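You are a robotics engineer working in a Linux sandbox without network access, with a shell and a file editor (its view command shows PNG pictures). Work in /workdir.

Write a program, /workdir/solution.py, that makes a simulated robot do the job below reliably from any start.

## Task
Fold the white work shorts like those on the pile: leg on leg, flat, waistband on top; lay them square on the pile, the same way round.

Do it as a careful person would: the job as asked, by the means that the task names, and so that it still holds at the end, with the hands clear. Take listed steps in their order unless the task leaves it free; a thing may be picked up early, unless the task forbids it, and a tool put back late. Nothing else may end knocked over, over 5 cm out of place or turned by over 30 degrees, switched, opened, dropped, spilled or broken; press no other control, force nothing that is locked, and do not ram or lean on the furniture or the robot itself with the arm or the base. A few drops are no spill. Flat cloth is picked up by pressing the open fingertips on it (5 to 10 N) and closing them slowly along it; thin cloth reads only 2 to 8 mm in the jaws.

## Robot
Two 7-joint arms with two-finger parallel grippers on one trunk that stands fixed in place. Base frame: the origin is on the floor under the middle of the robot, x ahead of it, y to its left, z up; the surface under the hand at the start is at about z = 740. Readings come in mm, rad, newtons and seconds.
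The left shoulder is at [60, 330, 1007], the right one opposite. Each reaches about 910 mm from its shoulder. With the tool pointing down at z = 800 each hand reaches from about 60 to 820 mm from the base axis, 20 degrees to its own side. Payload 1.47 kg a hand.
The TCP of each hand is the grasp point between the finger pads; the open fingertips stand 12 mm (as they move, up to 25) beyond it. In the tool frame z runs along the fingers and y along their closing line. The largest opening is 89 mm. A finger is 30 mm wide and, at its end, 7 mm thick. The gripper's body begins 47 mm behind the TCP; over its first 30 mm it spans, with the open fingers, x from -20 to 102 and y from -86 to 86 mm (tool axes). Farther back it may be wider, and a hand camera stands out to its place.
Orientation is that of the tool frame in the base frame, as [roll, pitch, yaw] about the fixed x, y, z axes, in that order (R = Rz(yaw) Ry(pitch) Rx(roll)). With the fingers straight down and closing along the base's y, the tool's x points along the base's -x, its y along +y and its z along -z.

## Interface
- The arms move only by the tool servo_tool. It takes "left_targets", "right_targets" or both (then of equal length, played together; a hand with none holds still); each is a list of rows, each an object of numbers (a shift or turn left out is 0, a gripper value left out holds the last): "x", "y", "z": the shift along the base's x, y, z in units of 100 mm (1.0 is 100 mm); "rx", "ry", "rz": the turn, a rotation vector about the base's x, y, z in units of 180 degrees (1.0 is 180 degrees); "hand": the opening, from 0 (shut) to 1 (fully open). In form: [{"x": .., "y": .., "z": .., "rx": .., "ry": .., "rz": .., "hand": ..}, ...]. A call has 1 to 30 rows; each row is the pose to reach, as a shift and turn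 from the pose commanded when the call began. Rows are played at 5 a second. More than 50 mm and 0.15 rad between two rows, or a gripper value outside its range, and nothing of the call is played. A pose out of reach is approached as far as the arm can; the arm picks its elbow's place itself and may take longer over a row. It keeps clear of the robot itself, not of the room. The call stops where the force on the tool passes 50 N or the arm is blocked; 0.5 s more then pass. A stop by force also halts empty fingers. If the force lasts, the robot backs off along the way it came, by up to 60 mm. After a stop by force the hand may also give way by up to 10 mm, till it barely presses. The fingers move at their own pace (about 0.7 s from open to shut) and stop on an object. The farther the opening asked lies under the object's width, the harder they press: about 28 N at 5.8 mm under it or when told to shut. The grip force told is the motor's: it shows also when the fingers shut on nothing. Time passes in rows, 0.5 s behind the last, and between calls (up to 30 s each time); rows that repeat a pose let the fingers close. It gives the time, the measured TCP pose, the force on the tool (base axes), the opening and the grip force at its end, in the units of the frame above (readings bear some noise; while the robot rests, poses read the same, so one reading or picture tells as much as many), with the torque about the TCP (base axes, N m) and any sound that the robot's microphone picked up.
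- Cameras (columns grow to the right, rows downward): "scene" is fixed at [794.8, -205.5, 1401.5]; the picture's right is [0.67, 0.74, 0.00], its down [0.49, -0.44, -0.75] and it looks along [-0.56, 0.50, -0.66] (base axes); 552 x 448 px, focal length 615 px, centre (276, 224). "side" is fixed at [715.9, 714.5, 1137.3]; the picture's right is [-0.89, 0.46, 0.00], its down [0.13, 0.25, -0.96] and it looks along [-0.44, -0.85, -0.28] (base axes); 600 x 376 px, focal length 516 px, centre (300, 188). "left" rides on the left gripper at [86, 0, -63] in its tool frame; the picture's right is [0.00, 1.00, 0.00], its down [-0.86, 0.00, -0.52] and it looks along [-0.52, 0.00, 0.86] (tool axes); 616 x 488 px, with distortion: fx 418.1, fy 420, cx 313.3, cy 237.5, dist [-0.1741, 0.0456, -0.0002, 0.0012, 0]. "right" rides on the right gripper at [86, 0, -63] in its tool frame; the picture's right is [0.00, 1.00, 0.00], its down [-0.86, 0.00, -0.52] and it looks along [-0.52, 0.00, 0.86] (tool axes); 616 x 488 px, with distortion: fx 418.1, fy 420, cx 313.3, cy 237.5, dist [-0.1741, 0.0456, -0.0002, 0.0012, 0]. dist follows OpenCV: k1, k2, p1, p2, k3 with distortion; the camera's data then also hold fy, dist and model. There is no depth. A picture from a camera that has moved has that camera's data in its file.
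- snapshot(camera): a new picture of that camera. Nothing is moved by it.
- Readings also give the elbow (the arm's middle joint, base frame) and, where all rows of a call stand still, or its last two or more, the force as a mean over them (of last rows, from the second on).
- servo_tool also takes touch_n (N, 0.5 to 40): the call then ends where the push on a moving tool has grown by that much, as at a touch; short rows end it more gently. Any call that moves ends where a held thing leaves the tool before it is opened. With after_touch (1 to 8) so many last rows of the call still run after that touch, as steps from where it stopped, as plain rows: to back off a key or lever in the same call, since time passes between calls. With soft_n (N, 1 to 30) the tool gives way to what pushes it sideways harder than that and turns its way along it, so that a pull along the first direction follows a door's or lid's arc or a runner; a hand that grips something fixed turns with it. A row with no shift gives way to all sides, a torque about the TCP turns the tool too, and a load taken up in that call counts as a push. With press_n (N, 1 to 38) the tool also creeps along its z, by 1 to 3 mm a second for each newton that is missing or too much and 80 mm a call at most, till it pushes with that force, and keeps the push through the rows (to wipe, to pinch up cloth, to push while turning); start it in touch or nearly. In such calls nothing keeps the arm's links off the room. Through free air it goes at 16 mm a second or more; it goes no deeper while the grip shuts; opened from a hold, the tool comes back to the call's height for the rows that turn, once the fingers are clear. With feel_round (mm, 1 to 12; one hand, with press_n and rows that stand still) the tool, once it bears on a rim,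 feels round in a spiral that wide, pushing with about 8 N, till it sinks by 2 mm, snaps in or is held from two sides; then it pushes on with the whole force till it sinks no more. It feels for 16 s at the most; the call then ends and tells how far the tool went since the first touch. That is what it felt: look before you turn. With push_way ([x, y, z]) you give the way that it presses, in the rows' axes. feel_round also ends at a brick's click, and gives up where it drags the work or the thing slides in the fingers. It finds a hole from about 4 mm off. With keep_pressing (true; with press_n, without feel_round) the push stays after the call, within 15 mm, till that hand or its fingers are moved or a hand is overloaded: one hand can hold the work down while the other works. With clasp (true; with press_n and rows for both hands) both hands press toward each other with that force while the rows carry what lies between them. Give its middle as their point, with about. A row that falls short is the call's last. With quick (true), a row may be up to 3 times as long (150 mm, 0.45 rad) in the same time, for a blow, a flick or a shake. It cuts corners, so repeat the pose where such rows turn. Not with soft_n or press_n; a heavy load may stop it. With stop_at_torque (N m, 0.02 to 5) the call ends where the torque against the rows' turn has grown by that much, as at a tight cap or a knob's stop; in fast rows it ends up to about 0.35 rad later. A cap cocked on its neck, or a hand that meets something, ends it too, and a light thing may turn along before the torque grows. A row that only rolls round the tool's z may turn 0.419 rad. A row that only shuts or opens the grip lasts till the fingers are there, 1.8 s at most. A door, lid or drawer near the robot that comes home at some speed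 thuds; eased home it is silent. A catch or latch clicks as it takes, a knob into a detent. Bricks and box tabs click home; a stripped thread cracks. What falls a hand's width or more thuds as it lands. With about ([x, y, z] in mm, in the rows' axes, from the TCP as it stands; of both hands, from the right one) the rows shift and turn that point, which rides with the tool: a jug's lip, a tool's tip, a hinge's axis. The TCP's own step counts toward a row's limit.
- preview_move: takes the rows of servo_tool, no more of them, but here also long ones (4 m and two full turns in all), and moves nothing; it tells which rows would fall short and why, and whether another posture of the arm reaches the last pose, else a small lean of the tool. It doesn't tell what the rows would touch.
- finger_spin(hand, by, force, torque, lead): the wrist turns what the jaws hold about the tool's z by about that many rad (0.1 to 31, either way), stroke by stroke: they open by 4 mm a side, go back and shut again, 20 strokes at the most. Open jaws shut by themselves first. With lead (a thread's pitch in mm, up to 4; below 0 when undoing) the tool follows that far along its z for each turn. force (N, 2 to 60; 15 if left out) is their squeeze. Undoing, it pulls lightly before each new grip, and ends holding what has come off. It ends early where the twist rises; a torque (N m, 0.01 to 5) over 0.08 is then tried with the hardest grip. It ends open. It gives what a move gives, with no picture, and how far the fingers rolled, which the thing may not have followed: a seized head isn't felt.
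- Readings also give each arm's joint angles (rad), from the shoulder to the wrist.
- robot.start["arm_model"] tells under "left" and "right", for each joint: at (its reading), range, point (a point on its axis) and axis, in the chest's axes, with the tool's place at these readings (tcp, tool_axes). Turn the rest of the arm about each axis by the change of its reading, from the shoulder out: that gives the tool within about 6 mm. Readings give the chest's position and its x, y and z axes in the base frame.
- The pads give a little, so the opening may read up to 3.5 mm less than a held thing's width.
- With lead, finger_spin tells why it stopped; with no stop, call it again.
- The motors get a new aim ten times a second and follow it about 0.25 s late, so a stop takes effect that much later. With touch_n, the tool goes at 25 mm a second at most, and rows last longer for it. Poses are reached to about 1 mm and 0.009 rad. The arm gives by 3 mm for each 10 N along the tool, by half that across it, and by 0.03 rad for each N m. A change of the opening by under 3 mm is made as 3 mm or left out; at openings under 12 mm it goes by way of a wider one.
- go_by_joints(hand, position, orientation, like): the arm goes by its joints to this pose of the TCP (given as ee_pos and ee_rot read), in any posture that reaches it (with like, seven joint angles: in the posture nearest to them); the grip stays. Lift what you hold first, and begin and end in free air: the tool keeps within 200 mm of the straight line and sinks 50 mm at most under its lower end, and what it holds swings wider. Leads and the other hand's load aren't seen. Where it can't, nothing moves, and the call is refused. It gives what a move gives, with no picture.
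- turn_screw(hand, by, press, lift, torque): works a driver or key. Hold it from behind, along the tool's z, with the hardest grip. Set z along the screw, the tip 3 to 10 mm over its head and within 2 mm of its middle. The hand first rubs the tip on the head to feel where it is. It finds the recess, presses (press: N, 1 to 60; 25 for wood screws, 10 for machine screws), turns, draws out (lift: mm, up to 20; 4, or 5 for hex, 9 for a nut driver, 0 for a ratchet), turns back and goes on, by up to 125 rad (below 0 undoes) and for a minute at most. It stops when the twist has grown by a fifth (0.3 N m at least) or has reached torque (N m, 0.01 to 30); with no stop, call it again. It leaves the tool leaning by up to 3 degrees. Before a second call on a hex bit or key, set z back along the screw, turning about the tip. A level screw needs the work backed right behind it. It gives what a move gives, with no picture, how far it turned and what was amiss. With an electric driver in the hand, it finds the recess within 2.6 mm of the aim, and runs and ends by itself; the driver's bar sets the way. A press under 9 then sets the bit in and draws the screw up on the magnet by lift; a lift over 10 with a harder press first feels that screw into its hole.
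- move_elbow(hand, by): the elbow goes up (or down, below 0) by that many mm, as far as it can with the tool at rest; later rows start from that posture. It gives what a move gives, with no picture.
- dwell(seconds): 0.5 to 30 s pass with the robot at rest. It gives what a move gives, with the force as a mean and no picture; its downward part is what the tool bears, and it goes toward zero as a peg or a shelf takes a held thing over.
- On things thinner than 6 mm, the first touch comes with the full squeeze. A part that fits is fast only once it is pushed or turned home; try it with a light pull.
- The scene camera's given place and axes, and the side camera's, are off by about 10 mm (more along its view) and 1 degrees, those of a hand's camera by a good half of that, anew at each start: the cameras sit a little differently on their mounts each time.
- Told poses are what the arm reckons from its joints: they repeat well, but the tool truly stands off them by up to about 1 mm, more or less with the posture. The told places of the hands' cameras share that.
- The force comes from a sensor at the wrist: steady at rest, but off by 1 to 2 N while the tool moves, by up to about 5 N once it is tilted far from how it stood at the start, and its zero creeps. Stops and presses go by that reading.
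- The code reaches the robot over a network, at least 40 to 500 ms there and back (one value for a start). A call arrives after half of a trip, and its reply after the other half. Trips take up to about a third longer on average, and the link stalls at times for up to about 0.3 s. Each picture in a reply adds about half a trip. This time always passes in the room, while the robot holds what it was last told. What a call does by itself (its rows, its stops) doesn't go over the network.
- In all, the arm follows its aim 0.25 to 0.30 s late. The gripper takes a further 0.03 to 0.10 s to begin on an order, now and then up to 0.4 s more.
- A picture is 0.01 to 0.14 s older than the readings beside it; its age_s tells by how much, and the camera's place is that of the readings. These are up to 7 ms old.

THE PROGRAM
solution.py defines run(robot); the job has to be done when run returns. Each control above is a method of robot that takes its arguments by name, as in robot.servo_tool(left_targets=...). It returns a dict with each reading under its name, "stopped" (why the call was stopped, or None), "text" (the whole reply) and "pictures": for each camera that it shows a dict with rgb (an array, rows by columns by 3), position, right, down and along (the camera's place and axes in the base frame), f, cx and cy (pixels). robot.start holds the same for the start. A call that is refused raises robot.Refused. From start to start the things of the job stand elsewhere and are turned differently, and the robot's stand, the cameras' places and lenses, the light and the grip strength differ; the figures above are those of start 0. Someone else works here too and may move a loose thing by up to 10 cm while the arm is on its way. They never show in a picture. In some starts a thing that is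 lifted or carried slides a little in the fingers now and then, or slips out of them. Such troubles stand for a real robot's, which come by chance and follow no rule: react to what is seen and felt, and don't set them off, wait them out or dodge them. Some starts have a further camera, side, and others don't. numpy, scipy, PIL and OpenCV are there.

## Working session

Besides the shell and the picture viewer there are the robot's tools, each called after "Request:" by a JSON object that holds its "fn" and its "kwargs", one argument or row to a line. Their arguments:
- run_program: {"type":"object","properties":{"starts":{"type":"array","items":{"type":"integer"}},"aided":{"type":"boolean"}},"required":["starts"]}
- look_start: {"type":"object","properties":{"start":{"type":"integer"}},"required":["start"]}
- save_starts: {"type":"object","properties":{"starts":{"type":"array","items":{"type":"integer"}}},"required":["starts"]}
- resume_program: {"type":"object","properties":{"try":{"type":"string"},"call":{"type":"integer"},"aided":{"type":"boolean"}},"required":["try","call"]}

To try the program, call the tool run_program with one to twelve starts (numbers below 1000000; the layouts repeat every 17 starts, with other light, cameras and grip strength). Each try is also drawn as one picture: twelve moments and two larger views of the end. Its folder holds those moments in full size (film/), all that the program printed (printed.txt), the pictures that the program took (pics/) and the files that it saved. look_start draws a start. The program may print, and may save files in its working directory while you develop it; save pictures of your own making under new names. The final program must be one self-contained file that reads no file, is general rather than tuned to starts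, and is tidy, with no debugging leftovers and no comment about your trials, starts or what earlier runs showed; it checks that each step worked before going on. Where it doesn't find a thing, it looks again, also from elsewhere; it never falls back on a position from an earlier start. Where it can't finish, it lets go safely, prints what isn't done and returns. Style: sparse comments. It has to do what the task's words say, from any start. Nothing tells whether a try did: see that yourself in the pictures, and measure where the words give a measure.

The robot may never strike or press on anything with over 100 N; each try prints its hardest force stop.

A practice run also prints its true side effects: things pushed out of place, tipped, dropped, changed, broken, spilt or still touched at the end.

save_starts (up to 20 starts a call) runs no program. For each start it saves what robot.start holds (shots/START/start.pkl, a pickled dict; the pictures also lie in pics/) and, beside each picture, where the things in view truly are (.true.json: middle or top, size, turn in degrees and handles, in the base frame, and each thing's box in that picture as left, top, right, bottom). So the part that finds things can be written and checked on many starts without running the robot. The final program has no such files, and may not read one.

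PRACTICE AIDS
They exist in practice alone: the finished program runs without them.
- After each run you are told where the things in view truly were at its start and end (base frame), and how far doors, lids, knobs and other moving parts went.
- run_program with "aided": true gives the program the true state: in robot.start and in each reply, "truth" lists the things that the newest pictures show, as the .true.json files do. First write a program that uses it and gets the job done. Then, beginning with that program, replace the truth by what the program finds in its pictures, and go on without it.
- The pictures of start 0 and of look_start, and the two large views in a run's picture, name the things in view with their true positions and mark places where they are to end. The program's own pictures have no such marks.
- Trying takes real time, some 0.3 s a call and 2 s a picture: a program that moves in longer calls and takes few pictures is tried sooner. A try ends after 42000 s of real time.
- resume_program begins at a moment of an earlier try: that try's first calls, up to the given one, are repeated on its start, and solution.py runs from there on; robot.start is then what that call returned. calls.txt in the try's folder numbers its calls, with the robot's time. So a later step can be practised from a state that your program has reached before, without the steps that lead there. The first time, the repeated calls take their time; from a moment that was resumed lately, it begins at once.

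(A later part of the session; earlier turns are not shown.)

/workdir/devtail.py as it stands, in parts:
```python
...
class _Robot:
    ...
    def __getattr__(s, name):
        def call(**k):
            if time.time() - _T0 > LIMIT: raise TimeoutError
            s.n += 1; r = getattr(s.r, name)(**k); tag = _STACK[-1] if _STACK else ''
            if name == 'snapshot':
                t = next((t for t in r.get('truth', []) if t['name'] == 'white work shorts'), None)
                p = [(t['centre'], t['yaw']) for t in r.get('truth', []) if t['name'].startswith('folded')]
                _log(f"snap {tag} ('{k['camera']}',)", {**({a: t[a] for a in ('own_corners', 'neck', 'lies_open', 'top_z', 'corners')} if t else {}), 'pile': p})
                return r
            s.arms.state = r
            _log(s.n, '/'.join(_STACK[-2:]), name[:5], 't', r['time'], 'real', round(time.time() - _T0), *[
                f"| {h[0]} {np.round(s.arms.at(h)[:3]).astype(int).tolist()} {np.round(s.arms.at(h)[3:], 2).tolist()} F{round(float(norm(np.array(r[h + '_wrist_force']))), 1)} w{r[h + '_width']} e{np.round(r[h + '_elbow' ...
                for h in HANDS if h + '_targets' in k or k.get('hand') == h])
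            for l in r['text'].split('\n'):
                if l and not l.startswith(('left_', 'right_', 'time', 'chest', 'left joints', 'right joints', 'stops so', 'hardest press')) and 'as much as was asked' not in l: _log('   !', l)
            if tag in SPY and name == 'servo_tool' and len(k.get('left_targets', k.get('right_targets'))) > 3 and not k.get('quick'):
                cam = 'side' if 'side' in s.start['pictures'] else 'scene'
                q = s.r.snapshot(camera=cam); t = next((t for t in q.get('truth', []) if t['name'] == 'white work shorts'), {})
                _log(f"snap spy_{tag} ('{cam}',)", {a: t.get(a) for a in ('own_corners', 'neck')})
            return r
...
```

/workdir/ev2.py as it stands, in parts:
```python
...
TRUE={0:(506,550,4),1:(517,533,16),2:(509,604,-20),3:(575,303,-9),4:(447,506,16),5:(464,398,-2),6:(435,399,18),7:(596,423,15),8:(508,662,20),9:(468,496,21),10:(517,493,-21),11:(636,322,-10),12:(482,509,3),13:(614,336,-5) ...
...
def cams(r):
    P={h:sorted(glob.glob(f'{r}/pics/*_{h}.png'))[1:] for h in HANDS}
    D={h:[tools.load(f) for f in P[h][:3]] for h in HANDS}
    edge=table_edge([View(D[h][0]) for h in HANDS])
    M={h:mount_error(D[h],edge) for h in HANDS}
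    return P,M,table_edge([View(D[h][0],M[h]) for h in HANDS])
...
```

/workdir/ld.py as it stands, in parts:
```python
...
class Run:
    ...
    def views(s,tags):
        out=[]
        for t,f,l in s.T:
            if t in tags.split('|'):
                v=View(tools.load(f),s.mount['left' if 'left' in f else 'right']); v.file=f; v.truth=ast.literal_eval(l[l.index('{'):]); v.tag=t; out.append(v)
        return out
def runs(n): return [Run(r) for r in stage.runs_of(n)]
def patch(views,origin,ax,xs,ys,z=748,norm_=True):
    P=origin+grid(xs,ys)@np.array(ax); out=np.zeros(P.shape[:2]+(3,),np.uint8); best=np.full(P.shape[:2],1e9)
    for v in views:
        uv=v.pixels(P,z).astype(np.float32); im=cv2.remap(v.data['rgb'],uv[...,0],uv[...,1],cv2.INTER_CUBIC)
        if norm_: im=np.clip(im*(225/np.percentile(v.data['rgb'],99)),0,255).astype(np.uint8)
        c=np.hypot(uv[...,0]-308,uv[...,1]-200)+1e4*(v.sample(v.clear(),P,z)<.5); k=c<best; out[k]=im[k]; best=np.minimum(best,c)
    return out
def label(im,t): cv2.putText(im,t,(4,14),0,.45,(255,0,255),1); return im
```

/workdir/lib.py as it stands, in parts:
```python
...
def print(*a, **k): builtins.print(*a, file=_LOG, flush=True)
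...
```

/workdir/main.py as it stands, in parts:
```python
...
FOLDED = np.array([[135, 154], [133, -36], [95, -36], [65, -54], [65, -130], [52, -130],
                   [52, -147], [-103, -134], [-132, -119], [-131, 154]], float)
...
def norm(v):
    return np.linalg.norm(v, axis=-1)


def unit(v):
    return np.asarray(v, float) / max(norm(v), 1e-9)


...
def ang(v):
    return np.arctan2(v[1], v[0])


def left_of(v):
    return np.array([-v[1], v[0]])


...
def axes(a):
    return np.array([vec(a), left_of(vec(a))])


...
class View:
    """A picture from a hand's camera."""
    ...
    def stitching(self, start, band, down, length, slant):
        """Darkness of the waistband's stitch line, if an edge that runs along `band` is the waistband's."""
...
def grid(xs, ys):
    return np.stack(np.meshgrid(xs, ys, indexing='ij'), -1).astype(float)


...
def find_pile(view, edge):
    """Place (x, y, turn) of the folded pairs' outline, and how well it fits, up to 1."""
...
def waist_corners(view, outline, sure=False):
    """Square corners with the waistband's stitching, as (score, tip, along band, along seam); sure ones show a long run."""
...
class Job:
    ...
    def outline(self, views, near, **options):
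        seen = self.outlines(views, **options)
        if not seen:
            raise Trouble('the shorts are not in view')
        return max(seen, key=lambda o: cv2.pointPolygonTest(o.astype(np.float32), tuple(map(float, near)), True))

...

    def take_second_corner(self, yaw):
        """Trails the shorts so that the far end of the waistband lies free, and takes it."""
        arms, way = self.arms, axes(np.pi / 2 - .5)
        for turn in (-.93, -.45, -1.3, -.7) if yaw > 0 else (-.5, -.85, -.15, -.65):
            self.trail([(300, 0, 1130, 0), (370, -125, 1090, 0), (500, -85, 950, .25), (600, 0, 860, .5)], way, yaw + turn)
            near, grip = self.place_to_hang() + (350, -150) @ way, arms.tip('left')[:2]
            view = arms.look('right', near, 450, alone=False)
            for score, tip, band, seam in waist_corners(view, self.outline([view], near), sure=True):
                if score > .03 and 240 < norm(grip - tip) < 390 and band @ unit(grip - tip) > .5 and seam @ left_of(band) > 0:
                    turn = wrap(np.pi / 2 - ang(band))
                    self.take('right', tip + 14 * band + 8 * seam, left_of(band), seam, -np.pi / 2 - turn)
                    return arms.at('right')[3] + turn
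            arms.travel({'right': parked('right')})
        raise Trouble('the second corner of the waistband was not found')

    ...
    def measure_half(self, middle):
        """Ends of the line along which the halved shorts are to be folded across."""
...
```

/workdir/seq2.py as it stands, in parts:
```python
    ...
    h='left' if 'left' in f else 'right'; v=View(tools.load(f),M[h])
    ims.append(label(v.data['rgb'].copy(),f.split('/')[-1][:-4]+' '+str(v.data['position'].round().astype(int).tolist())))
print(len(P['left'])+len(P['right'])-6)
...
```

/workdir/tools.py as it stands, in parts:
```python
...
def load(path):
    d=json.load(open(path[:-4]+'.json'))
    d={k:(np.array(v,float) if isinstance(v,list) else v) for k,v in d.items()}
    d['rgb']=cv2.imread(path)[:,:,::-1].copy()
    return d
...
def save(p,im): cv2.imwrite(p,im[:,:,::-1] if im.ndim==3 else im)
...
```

View /workdir/pics/s2.png

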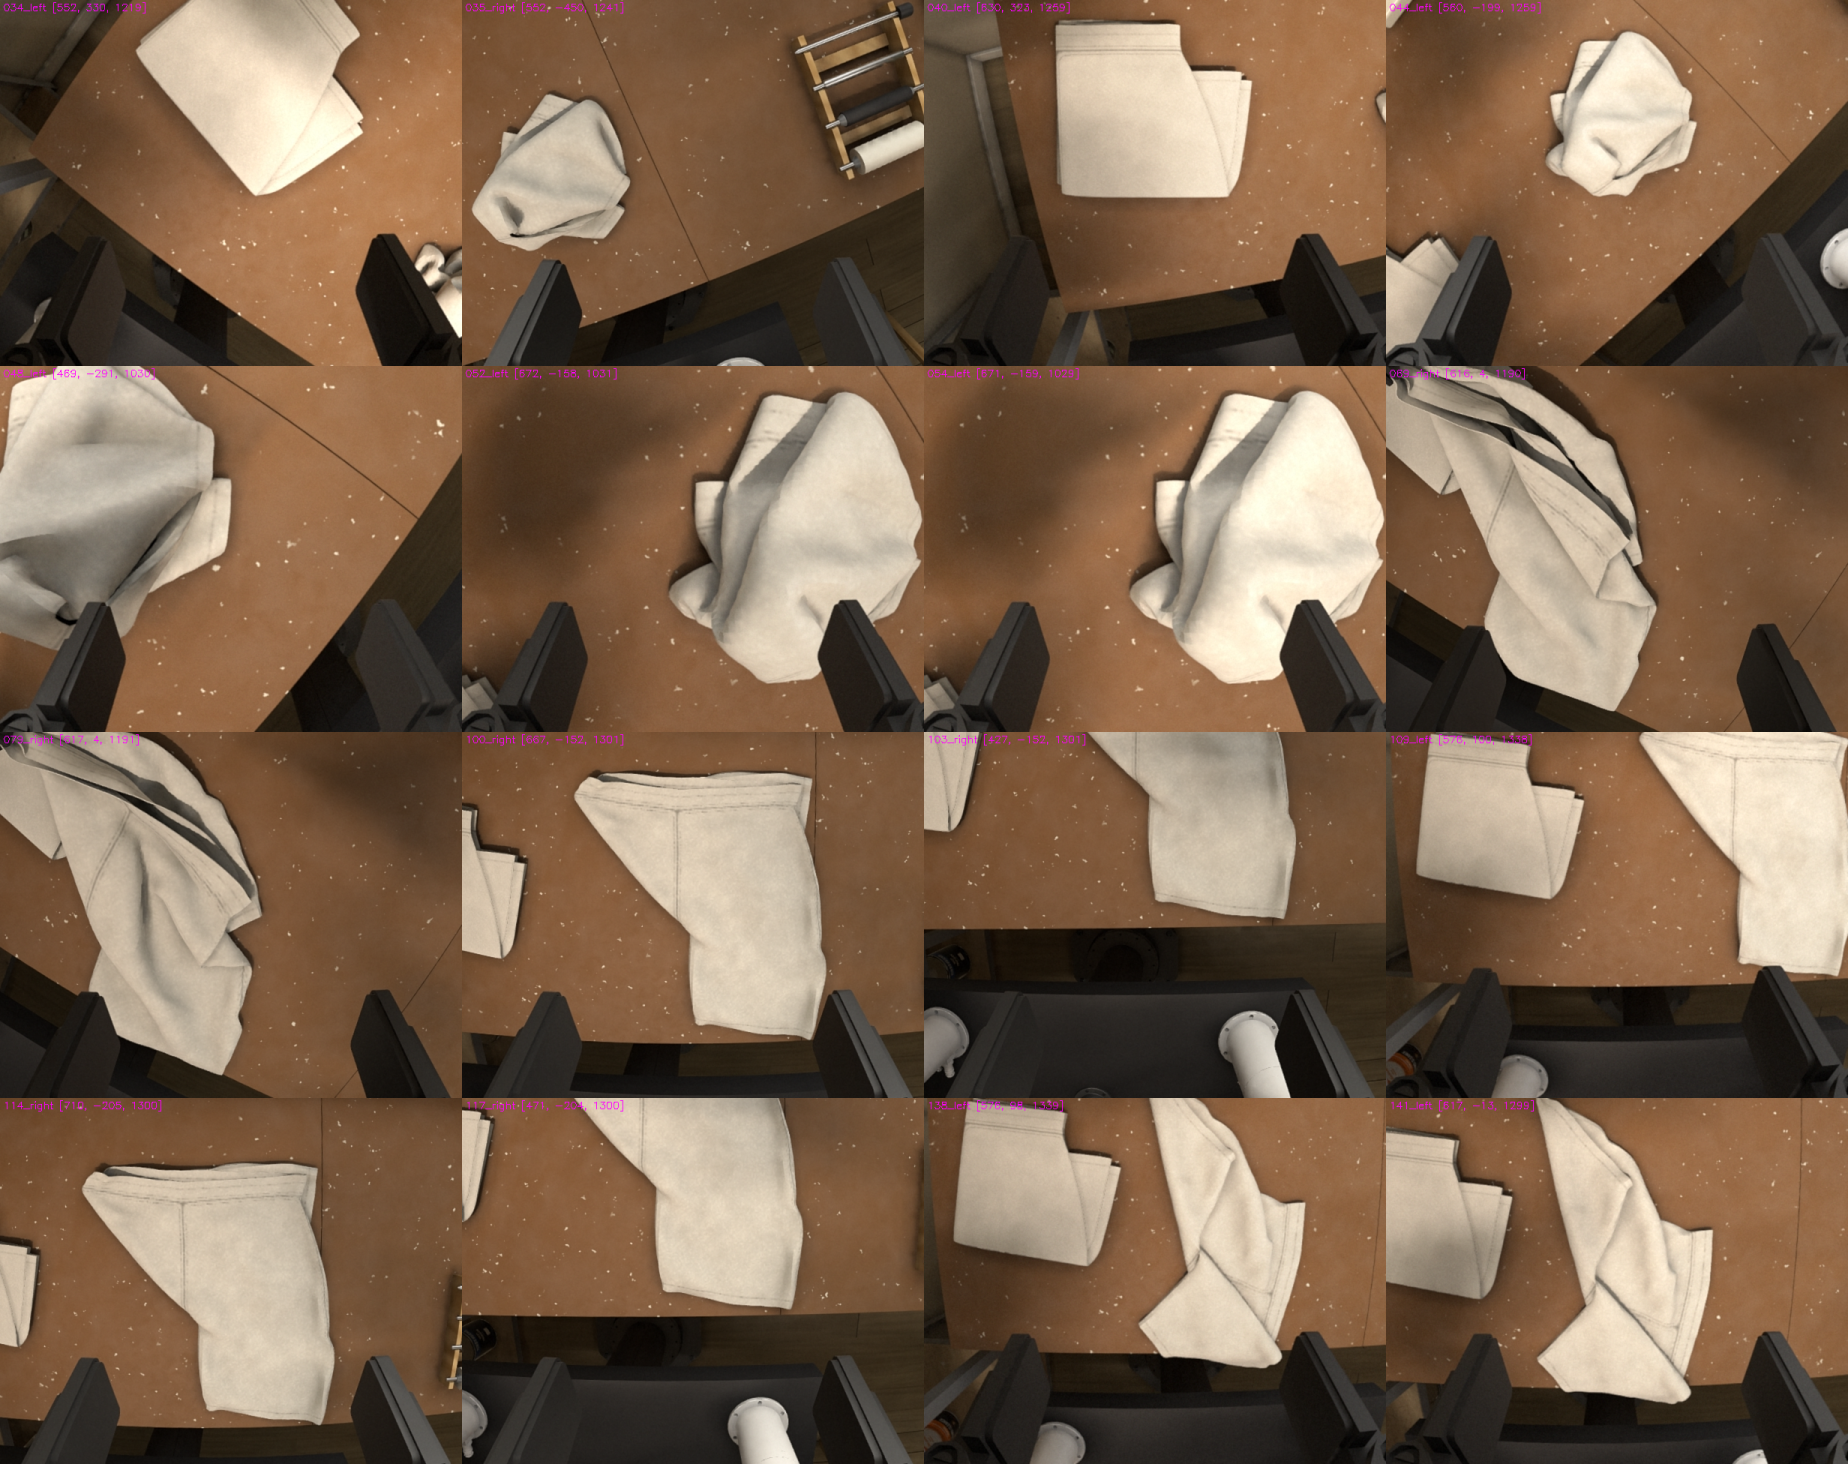

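View /workdir/pics/s1.png

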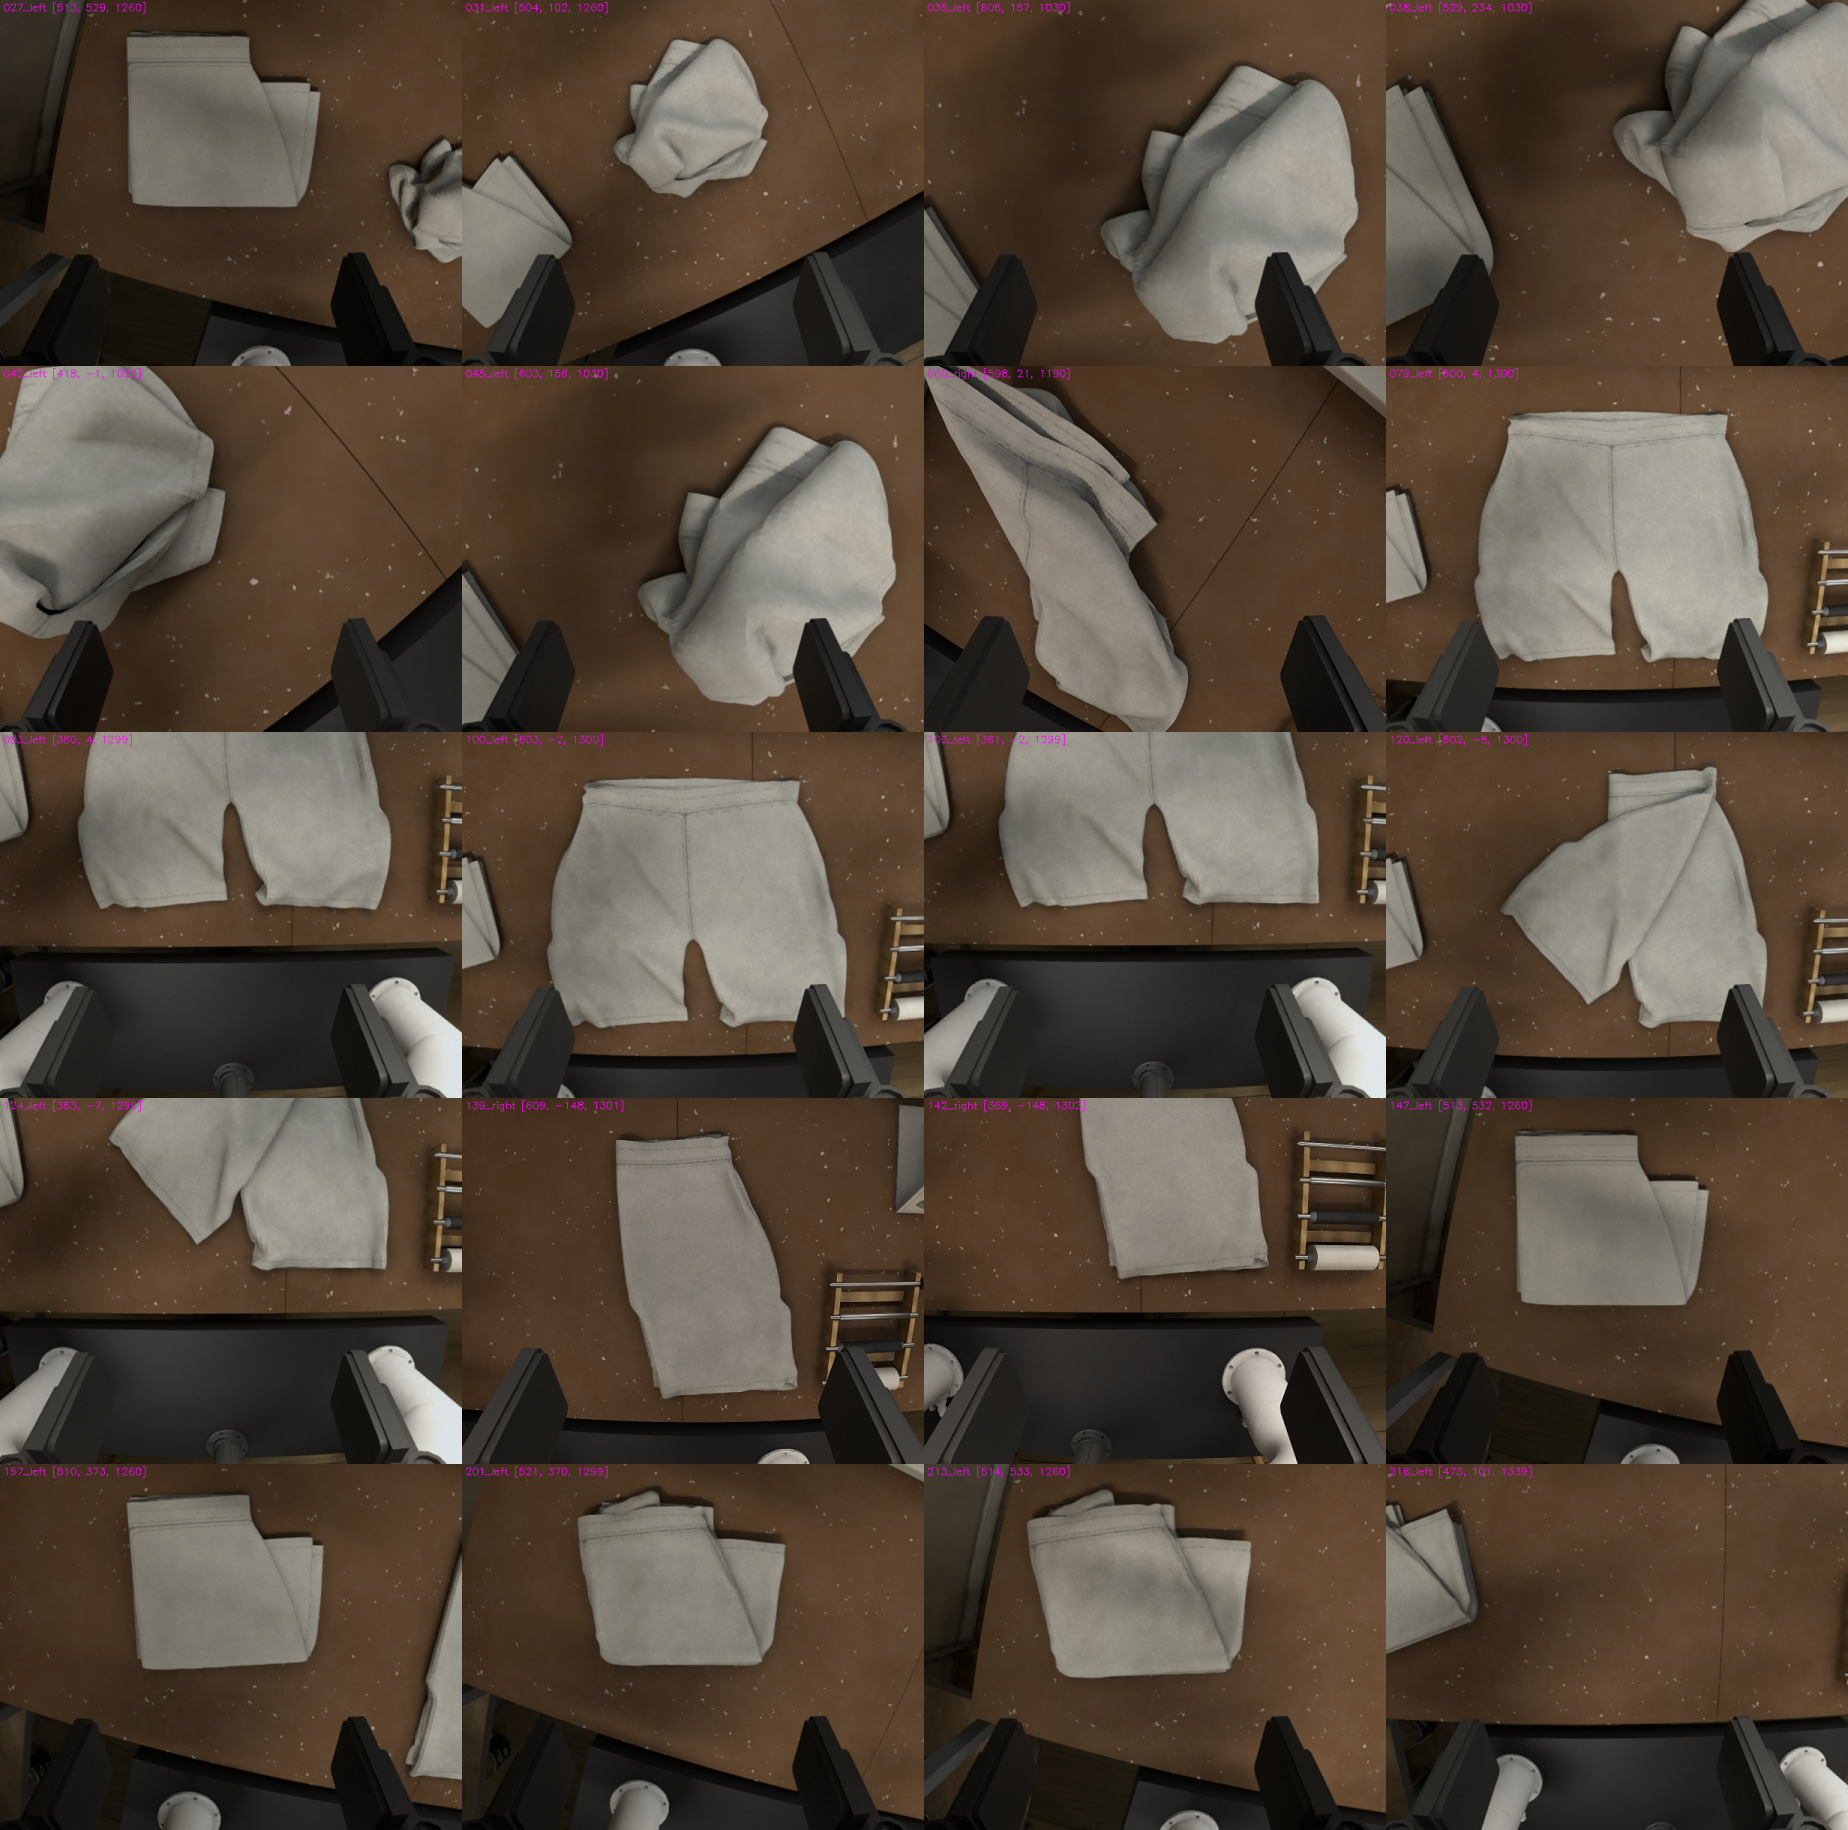

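```bash
cd /workdir; cat > /tmp/s4.py <<'E'
import sys,glob,re; sys.path.insert(0,'/workdir')
sys.argv=sys.argv[:1]
from ld import *
from ev2 import cams
import pickle
items=[]
for r in sorted(glob.glob('runs/015_start*')):
    k=int(r.split('start')[-1]); P,M,edge=cams(r)
    j=Job.__new__(Job); j.edge=edge
    from ev2 import TRUE
    t=TRUE[k%17]; j.pile=np.array([t[0]-3,t[1],np.radians(t[2])])
    vs=[View(tools.load(f),M['right']) for f in P['right'][3:]]
    vs=[v for v in vs if abs(v.data['position'][2]-1190)<6]
    for i,v in enumerate(vs): items.append((f'015_{k}({k%17}) {i}',j,v,i==len(vs)-1,''))
for n in ('010','011','012','013','014'):
  for R in runs(n):
    vs=R.views('take_second_corner')
    w=re.findall(r'take_second_corner/take servo.*? w([\d.]+)',R.log)
    w=[x for x in w if float(x)<25][:1]
    for i,v in enumerate(vs[:4]):
        if 'own_corners' in v.truth and v.truth.get('top_z',0)>840: items.append((f'{n}_{R.k}({R.k%17}) {i}',R.job,v,None,w))
out=[]
for name,j,v,last,w in items:
    near=v.data['position'][:2]
    try: o=j.outline([v],near)
    except Trouble: continue
    c=[(s,tip,band,seam) for s,tip,band,seam in waist_corners(v,o,sure=True) if s>.03 and band[1]>.5 and seam@left_of(band)>0 and norm(tip-near)<170]
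    if not c: continue
    s,tip,band,seam=c[0]
    im=patch([v],tip,np.array([-left_of(band),band]),np.arange(40,-110,-.6),np.arange(130,-40,-.6))
    out.append((name,round(float(s),2),round(float(v.stitching(tip,band,seam,70,.3)),3),w,im))
pickle.dump(out,open('/tmp/s4.pkl','wb'))
out=[o for o in out if o[0][:3] in('015','014') or '(3)' in o[0] or '(11)' in o[0]]
ims=[label(o[4],f'{o[0]} {o[1]} {o[2]} {o[3]}') for o in out]
tools.save('pics/s1.png',tools.grid(ims,6,ims[0].shape[1],ims[0].shape[0]))
E
python3 /tmp/s4.py; python3 -c "
import pickle
o=pickle.load(open('/tmp/s4.pkl','rb')); print(len(o)); print(sorted((x[1]) for x in o)); print([x[3][0] for x in o if x[3]])"
```

```text
61
[0.07, 0.11, 0.13, 0.13, 0.17, 0.2, 0.2, 0.21, 0.22, 0.22, 0.23, 0.26, 0.26, 0.26, 0.29, 0.32, 0.32, 0.33, 0.34, 0.36, 0.37, 0.39, 0.39, 0.39, 0.42, 0.42, 0.44, 0.46, 0.47, 0.48, 0.51, 0.52, 0.55, 0.64, 0.64, 0.65, 0.67, 0.68, 0.69, 0.7, 0.71, 0.72, 0.72, 0.72, 0.73, 0.73, 0.74, 0.75, 0.76, 0.76, 0.76, 0.77, 0.77, 0.8, 0.8, 0.81, 0.81, 0.83, 0.87, 0.9, 0.92]
['5.7', '4.1', '4.8', '8.3', '3.5', '2.9', '4.0', '3.6', '9.7', '10.7', '6.4', '9.7', '9.1', '4.9', '9.8', '9.8', '10.1', '9.7', '9.6', '9.9', '10.1', '10.9', '10.9', '9.7', '4.0', '10.4', '2.4', '3.8', '3.1', '10.8', '10.4', '9.2', '9.9', '9.9', '2.9', '2.8', '4.0', '2.8', '2.1', '10.4', '3.2', '2.8', '3.2', '3.2', '3.2', '3.2', '9.3', '10.6', '3.2']
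```

View /workdir/pics/s1.png

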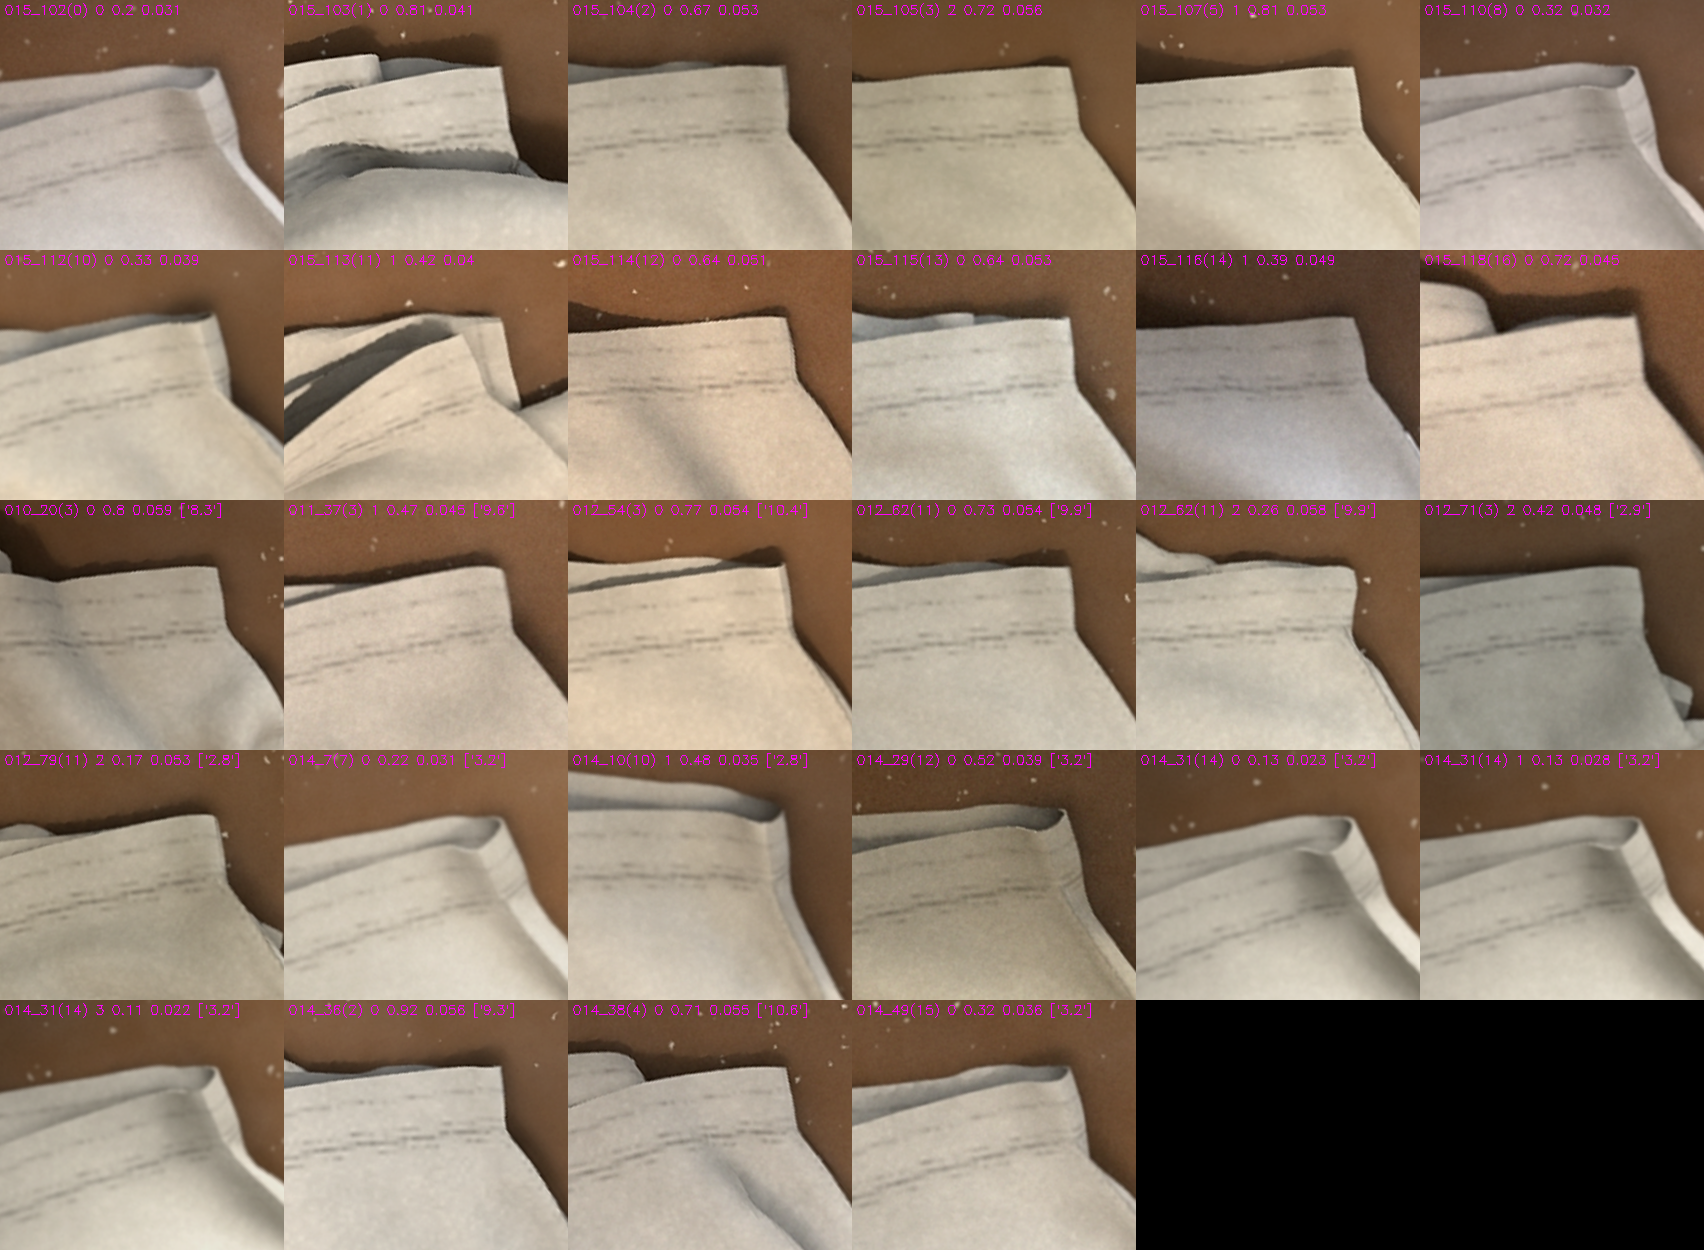

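```bash
cd /workdir; for r in 010_start20 011_start37 011_start45 012_start54 012_start62 012_start71 012_start79; do echo "$r $(grep -h '= take_first_corner' runs/$r/log.txt | head -1) | $(grep -h 'take_first_corner/take servo' runs/$r/log.txt | head -5| tail -1 | cut -d'|' -f2 | cut -c1-55) | $(grep -h 'take_second_corner/trail servo' runs/$r/log.txt | awk -F'|' '{print $2}' | grep -E ', 8[678][0-9]\] \[[-0-9.]+, -0.[12]' | cut -c4-26 | head -4 | tr '\n' ' ')"; done
cat > /tmp/s5.py <<'E'
s=open('/tmp/s4.py').read()
s=s[:s.index('    im=patch')]+'''    i=np.argmin(norm(o-tip)); way=1 if (o[(i+20)%len(o)]-tip)@seam>(o[i-20]-tip)@seam else -1
    run=o[(i+way*np.arange(120))%len(o)]; outw=unit(seam*(seam@band)-band)
    loc=(run-tip)@np.array([seam,outw]).T
    d=[int(np.degrees(ang(loc[b]-loc[a]))) for a,b in ((42,54),(58,85),(85,115))]
    out.append((d[1],name,d,loc[[54,90]].round().astype(int).tolist()))
out.sort()
for x in out[:4]+out[-8:]: print(x[1:])
print([x[0] for x in out])
'''
exec(s)
E
python3 /tmp/s5.py
```

```text
010_start20 = take_first_corner -0.34 |  l [645, -152, 771] [-1.7, -0.05, -0.42] F6.8 w2.9 q[0. | [594, 304, 880] [-1.28, 
011_start37 = take_first_corner -1.57 |  l [646, -150, 771] [-1.67, -0.04, -0.38] F7.1 w2.8 q[0 | [593, 306, 880] [-2.5,  [592, 306, 880] [-2.02, 
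011_start45 = take_first_corner -1.57 |  l [832, 141, 889] [-0.72, 0.39, -0.34] F0.5 w48.4 q[-2 | [609, 306, 880] [-2.5,  [610, 305, 878] [-2.51, [610, 305, 879] [-2.03, [608, 306, 879] [-2.5,  
012_start54 = take_first_corner -1.57 |  l [644, -153, 771] [-1.67, -0.04, -0.39] F6.9 w2.8 e[3 | [593, 306, 879] [-2.06, 
012_start62 = take_first_corner -1.57 |  l [787, 16, 889] [-0.79, 0.35, -0.33] F0.6 w48.3 e[312 | [609, 305, 880] [-2.07, [609, 306, 878] [-2.07, [609, 305, 877] [-2.42, 
012_start71 = take_first_corner -1.57 |  l [643, -150, 770] [-1.68, -0.04, -0.39] F6.8 w2.9 e[3 | [592, 306, 879] [-2.07, [593, 305, 877] [-2.42, [592, 307, 880] [-1.72, 
012_start79 = take_first_corner -1.57 |  l [661, -150, 771] [-1.49, 0.03, -0.39] F6.3 w2.8 e[30 | [609, 305, 880] [-2.07, [610, 305, 879] [-2.42, [608, 307, 879] [-1.72, 
('011_30(13) 3', [-9, -13, 20], [[53, -2], [88, -11]])
('014_31(14) 0', [-6, 12, 12], [[53, -4], [88, 2]])
('014_31(14) 1', [-5, 12, 15], [[54, -3], [89, 4]])
('011_34(0) 0', [17, 13, 15], [[53, 4], [88, 12]])
('012_44(10) 0', [4, 37, 29], [[53, -2], [82, 19]])
('010_27(10) 0', [20, 40, 32], [[53, 2], [81, 24]])
('012_71(3) 2', [10, 40, 8], [[53, -1], [81, 18]])
('012_55(4) 0', [7, 42, 52], [[53, 0], [78, 22]])
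('011_43(9) 3', [43, 43, 38], [[50, 10], [75, 34]])
('012_79(11) 2', [24, 43, 23], [[52, 4], [79, 24]])
('015_103(1) 0', [8, 51, 70], [[54, 1], [75, 26]])
('015_113(11) 1', [-1, 101, 101], [[53, 2], [49, 34]])
[-13, 12, 12, 13, 14, 16, 17, 18, 19, 19, 20, 22, 22, 23, 23, 23, 24, 24, 24, 25, 26, 26, 26, 27, 28, 28, 28, 29, 29, 29, 30, 30, 30, 30, 30, 30, 30, 30, 31, 31, 31, 32, 32, 32, 32, 32, 33, 34, 34, 35, 35, 36, 36, 37, 40, 40, 42, 43, 43, 51, 101]
```

```bash
cd /workdir; cat > /tmp/s6.py <<'E'
import sys,glob,re; sys.path.insert(0,'/workdir')
sys.argv=sys.argv[:1]
from ld import *
from ev2 import cams, TRUE
import pickle
rows=[]
for r in sorted(glob.glob('runs/01[245]_start*')):
    k=int(r.split('start')[-1]); name=r[5:8]+'_'+str(k)
    try: P,M,edge=cams(r)
    except Exception as e: continue
    F=sorted(P['left'][3:]+P['right'][3:],key=lambda f:int(f.split('/')[-1].split('_')[0]))
    V=[View(tools.load(f),M['left' if 'left' in f else 'right']) for f in F]
    z=[v.data['position'][2] for v in V]; t=TRUE[k%17]
    for i in range(2,len(V)-1):
        if abs(z[i]-1260)<8 and abs(z[i-1]-1300)<8 and abs(z[i-2]-1300)<8 and V[i].data['position'][1]>250 and V[i-1].data['position'][1]<60:
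            n=i+1
            while n<len(V) and abs(z[n]-1260)<8: n+=1
            if n>=len(V) or abs(z[n]-1300)>8 or V[n].data['position'][1]<200: continue
            j=Job.__new__(Job); j.edge=edge; j.pile=np.array([t[0]-3,t[1],np.radians(t[2])])
            j.overview=lambda m,i=i:V[i-2:i]
            mid=(V[i-2].data['position'][:2]+V[i-1].data['position'][:2])/2+(10,0)
            try: inner,outer=j.measure_half(mid)
            except Trouble as e: continue
            o=j.outline(V[i-2:i],mid); ac=unit(inner-outer); loc=(o-inner)@np.array([-left_of(ac),ac]).T
            h=np.argmin(loc[:,0]); 
            j.pile,fit=find_pile(V[n-1],edge); A=axes(j.pile[2])
            L=(j.outline([V[n]],j.pile[:2],z=790,with_pile=True)-j.pile[:2])@A.T
            over=np.r_[L.max(0)-FOLDED.max(0),FOLDED.min(0)-L.min(0)].round().astype(int).tolist()
            top=loc[np.argmax(loc@(1,1.2))]; cor=loc[np.argmax(loc@(1,-.35))]
            slant=L[L[:,0]>60,1].max()-L[L[:,0]<-60,1].max()
            rows.append((name,k%17,int(-loc[h,0]),int(loc[h,1]),top.round().astype(int).tolist(),cor.round().astype(int).tolist(),over,'farthest at',int(L[np.argmax(L[:,0]),1]),'slant',int(slant)))
rows.sort(key=lambda x:x[2])
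for x in rows: print(*x)
pickle.dump(rows,open('/tmp/s6.pkl','wb'))
E
timeout 570 python3 /tmp/s6.py
```

```text
014_29 12 214 -61 [254, 5] [258, -179] [20, 10, 3, 0] farthest at -3 slant 6
015_103 1 214 -70 [254, -4] [261, -179] [9, 2, 5, 6] farthest at -4 slant -4
014_3 3 215 -295 [254, 7] [261, -185] [12, 8, 3, -2] farthest at -15 slant 7
015_115 13 220 -52 [254, 3] [261, -179] [4, 14, 6, -4] farthest at 121 slant 9
014_36 2 221 -54 [254, 0] [260, -186] [5, 5, 11, -3] farthest at 119 slant -5
015_107 5 221 -82 [254, -1] [260, -188] [8, 2, 10, 15] farthest at 2 slant -4
015_118 16 221 -130 [254, 0] [257, -189] [12, 3, 1, 3] farthest at -5 slant -6
012_62 11 222 -286 [254, 2] [257, -184] [2, 1, 7, -3] farthest at 141 slant -1
012_42 8 223 -63 [254, 4] [258, -174] [6, 9, 5, -3] farthest at 138 slant 5
014_10 10 223 -64 [254, 5] [259, -182] [4, 10, 3, -1] farthest at 140 slant 9
014_38 4 223 -271 [254, -5] [263, -197] [7, 1, 7, -1] farthest at 138 slant -4
015_103 1 224 -64 [254, 7] [258, -181] [23, 33, -2, 7] farthest at 64 slant 22
015_104 2 224 -295 [254, 3] [260, -184] [6, 13, 14, 5] farthest at -2 slant 10
012_49 15 225 -56 [254, 2] [258, -185] [5, 1, 0, 5] farthest at 140 slant -5
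015_114 12 225 -54 [254, 1] [255, -173] [4, 10, 5, -4] farthest at 121 slant 4
015_102 0 226 -66 [253, 17] [260, -180] [5, 17, 5, -3] farthest at 3 slant 13
015_112 10 226 -65 [254, 1] [259, -175] [6, 6, 8, 7] farthest at 138 slant 2
012_41 7 227 -301 [254, -9] [257, -181] [5, 1, 2, 3] farthest at 137 slant -4
014_13 13 227 -214 [254, -5] [263, -187] [4, 4, 5, 5] farthest at 135 slant -7
014_8 8 228 -53 [254, -6] [259, -188] [6, 0, 2, 5] farthest at 137 slant -4
012_35 1 229 -283 [254, 0] [256, -169] [4, 3, 4, 7] farthest at 142 slant 0
014_5 5 229 -54 [254, 8] [262, -182] [2, 11, 6, -3] farthest at 23 slant 6
014_49 15 230 -48 [254, -1] [255, -169] [6, 2, 6, -3] farthest at 100 slant 0
015_110 8 230 -66 [254, 13] [258, -172] [6, 21, 7, 4] farthest at 136 slant 15
012_79 11 231 -280 [254, -12] [253, -169] [1, 1, 3, -4] farthest at 138 slant -3
015_105 3 231 -280 [254, -7] [257, -176] [4, 0, 2, -4] farthest at 23 slant -4
015_116 14 231 -52 [254, 8] [261, -188] [6, 12, 11, -1] farthest at 10 slant 11
012_54 3 232 -279 [254, -9] [255, -173] [1, 0, 2, -3] farthest at -10 slant -4
014_7 7 233 -63 [253, -9] [253, -175] [4, 2, 4, 9] farthest at 137 slant -5
012_71 3 234 -295 [254, -6] [255, -172] [5, 2, 4, -3] farthest at 5 slant 0
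014_31 14 239 -73 [254, -6] [256, -172] [6, 1, 5, -2] farthest at 138 slant -5
```

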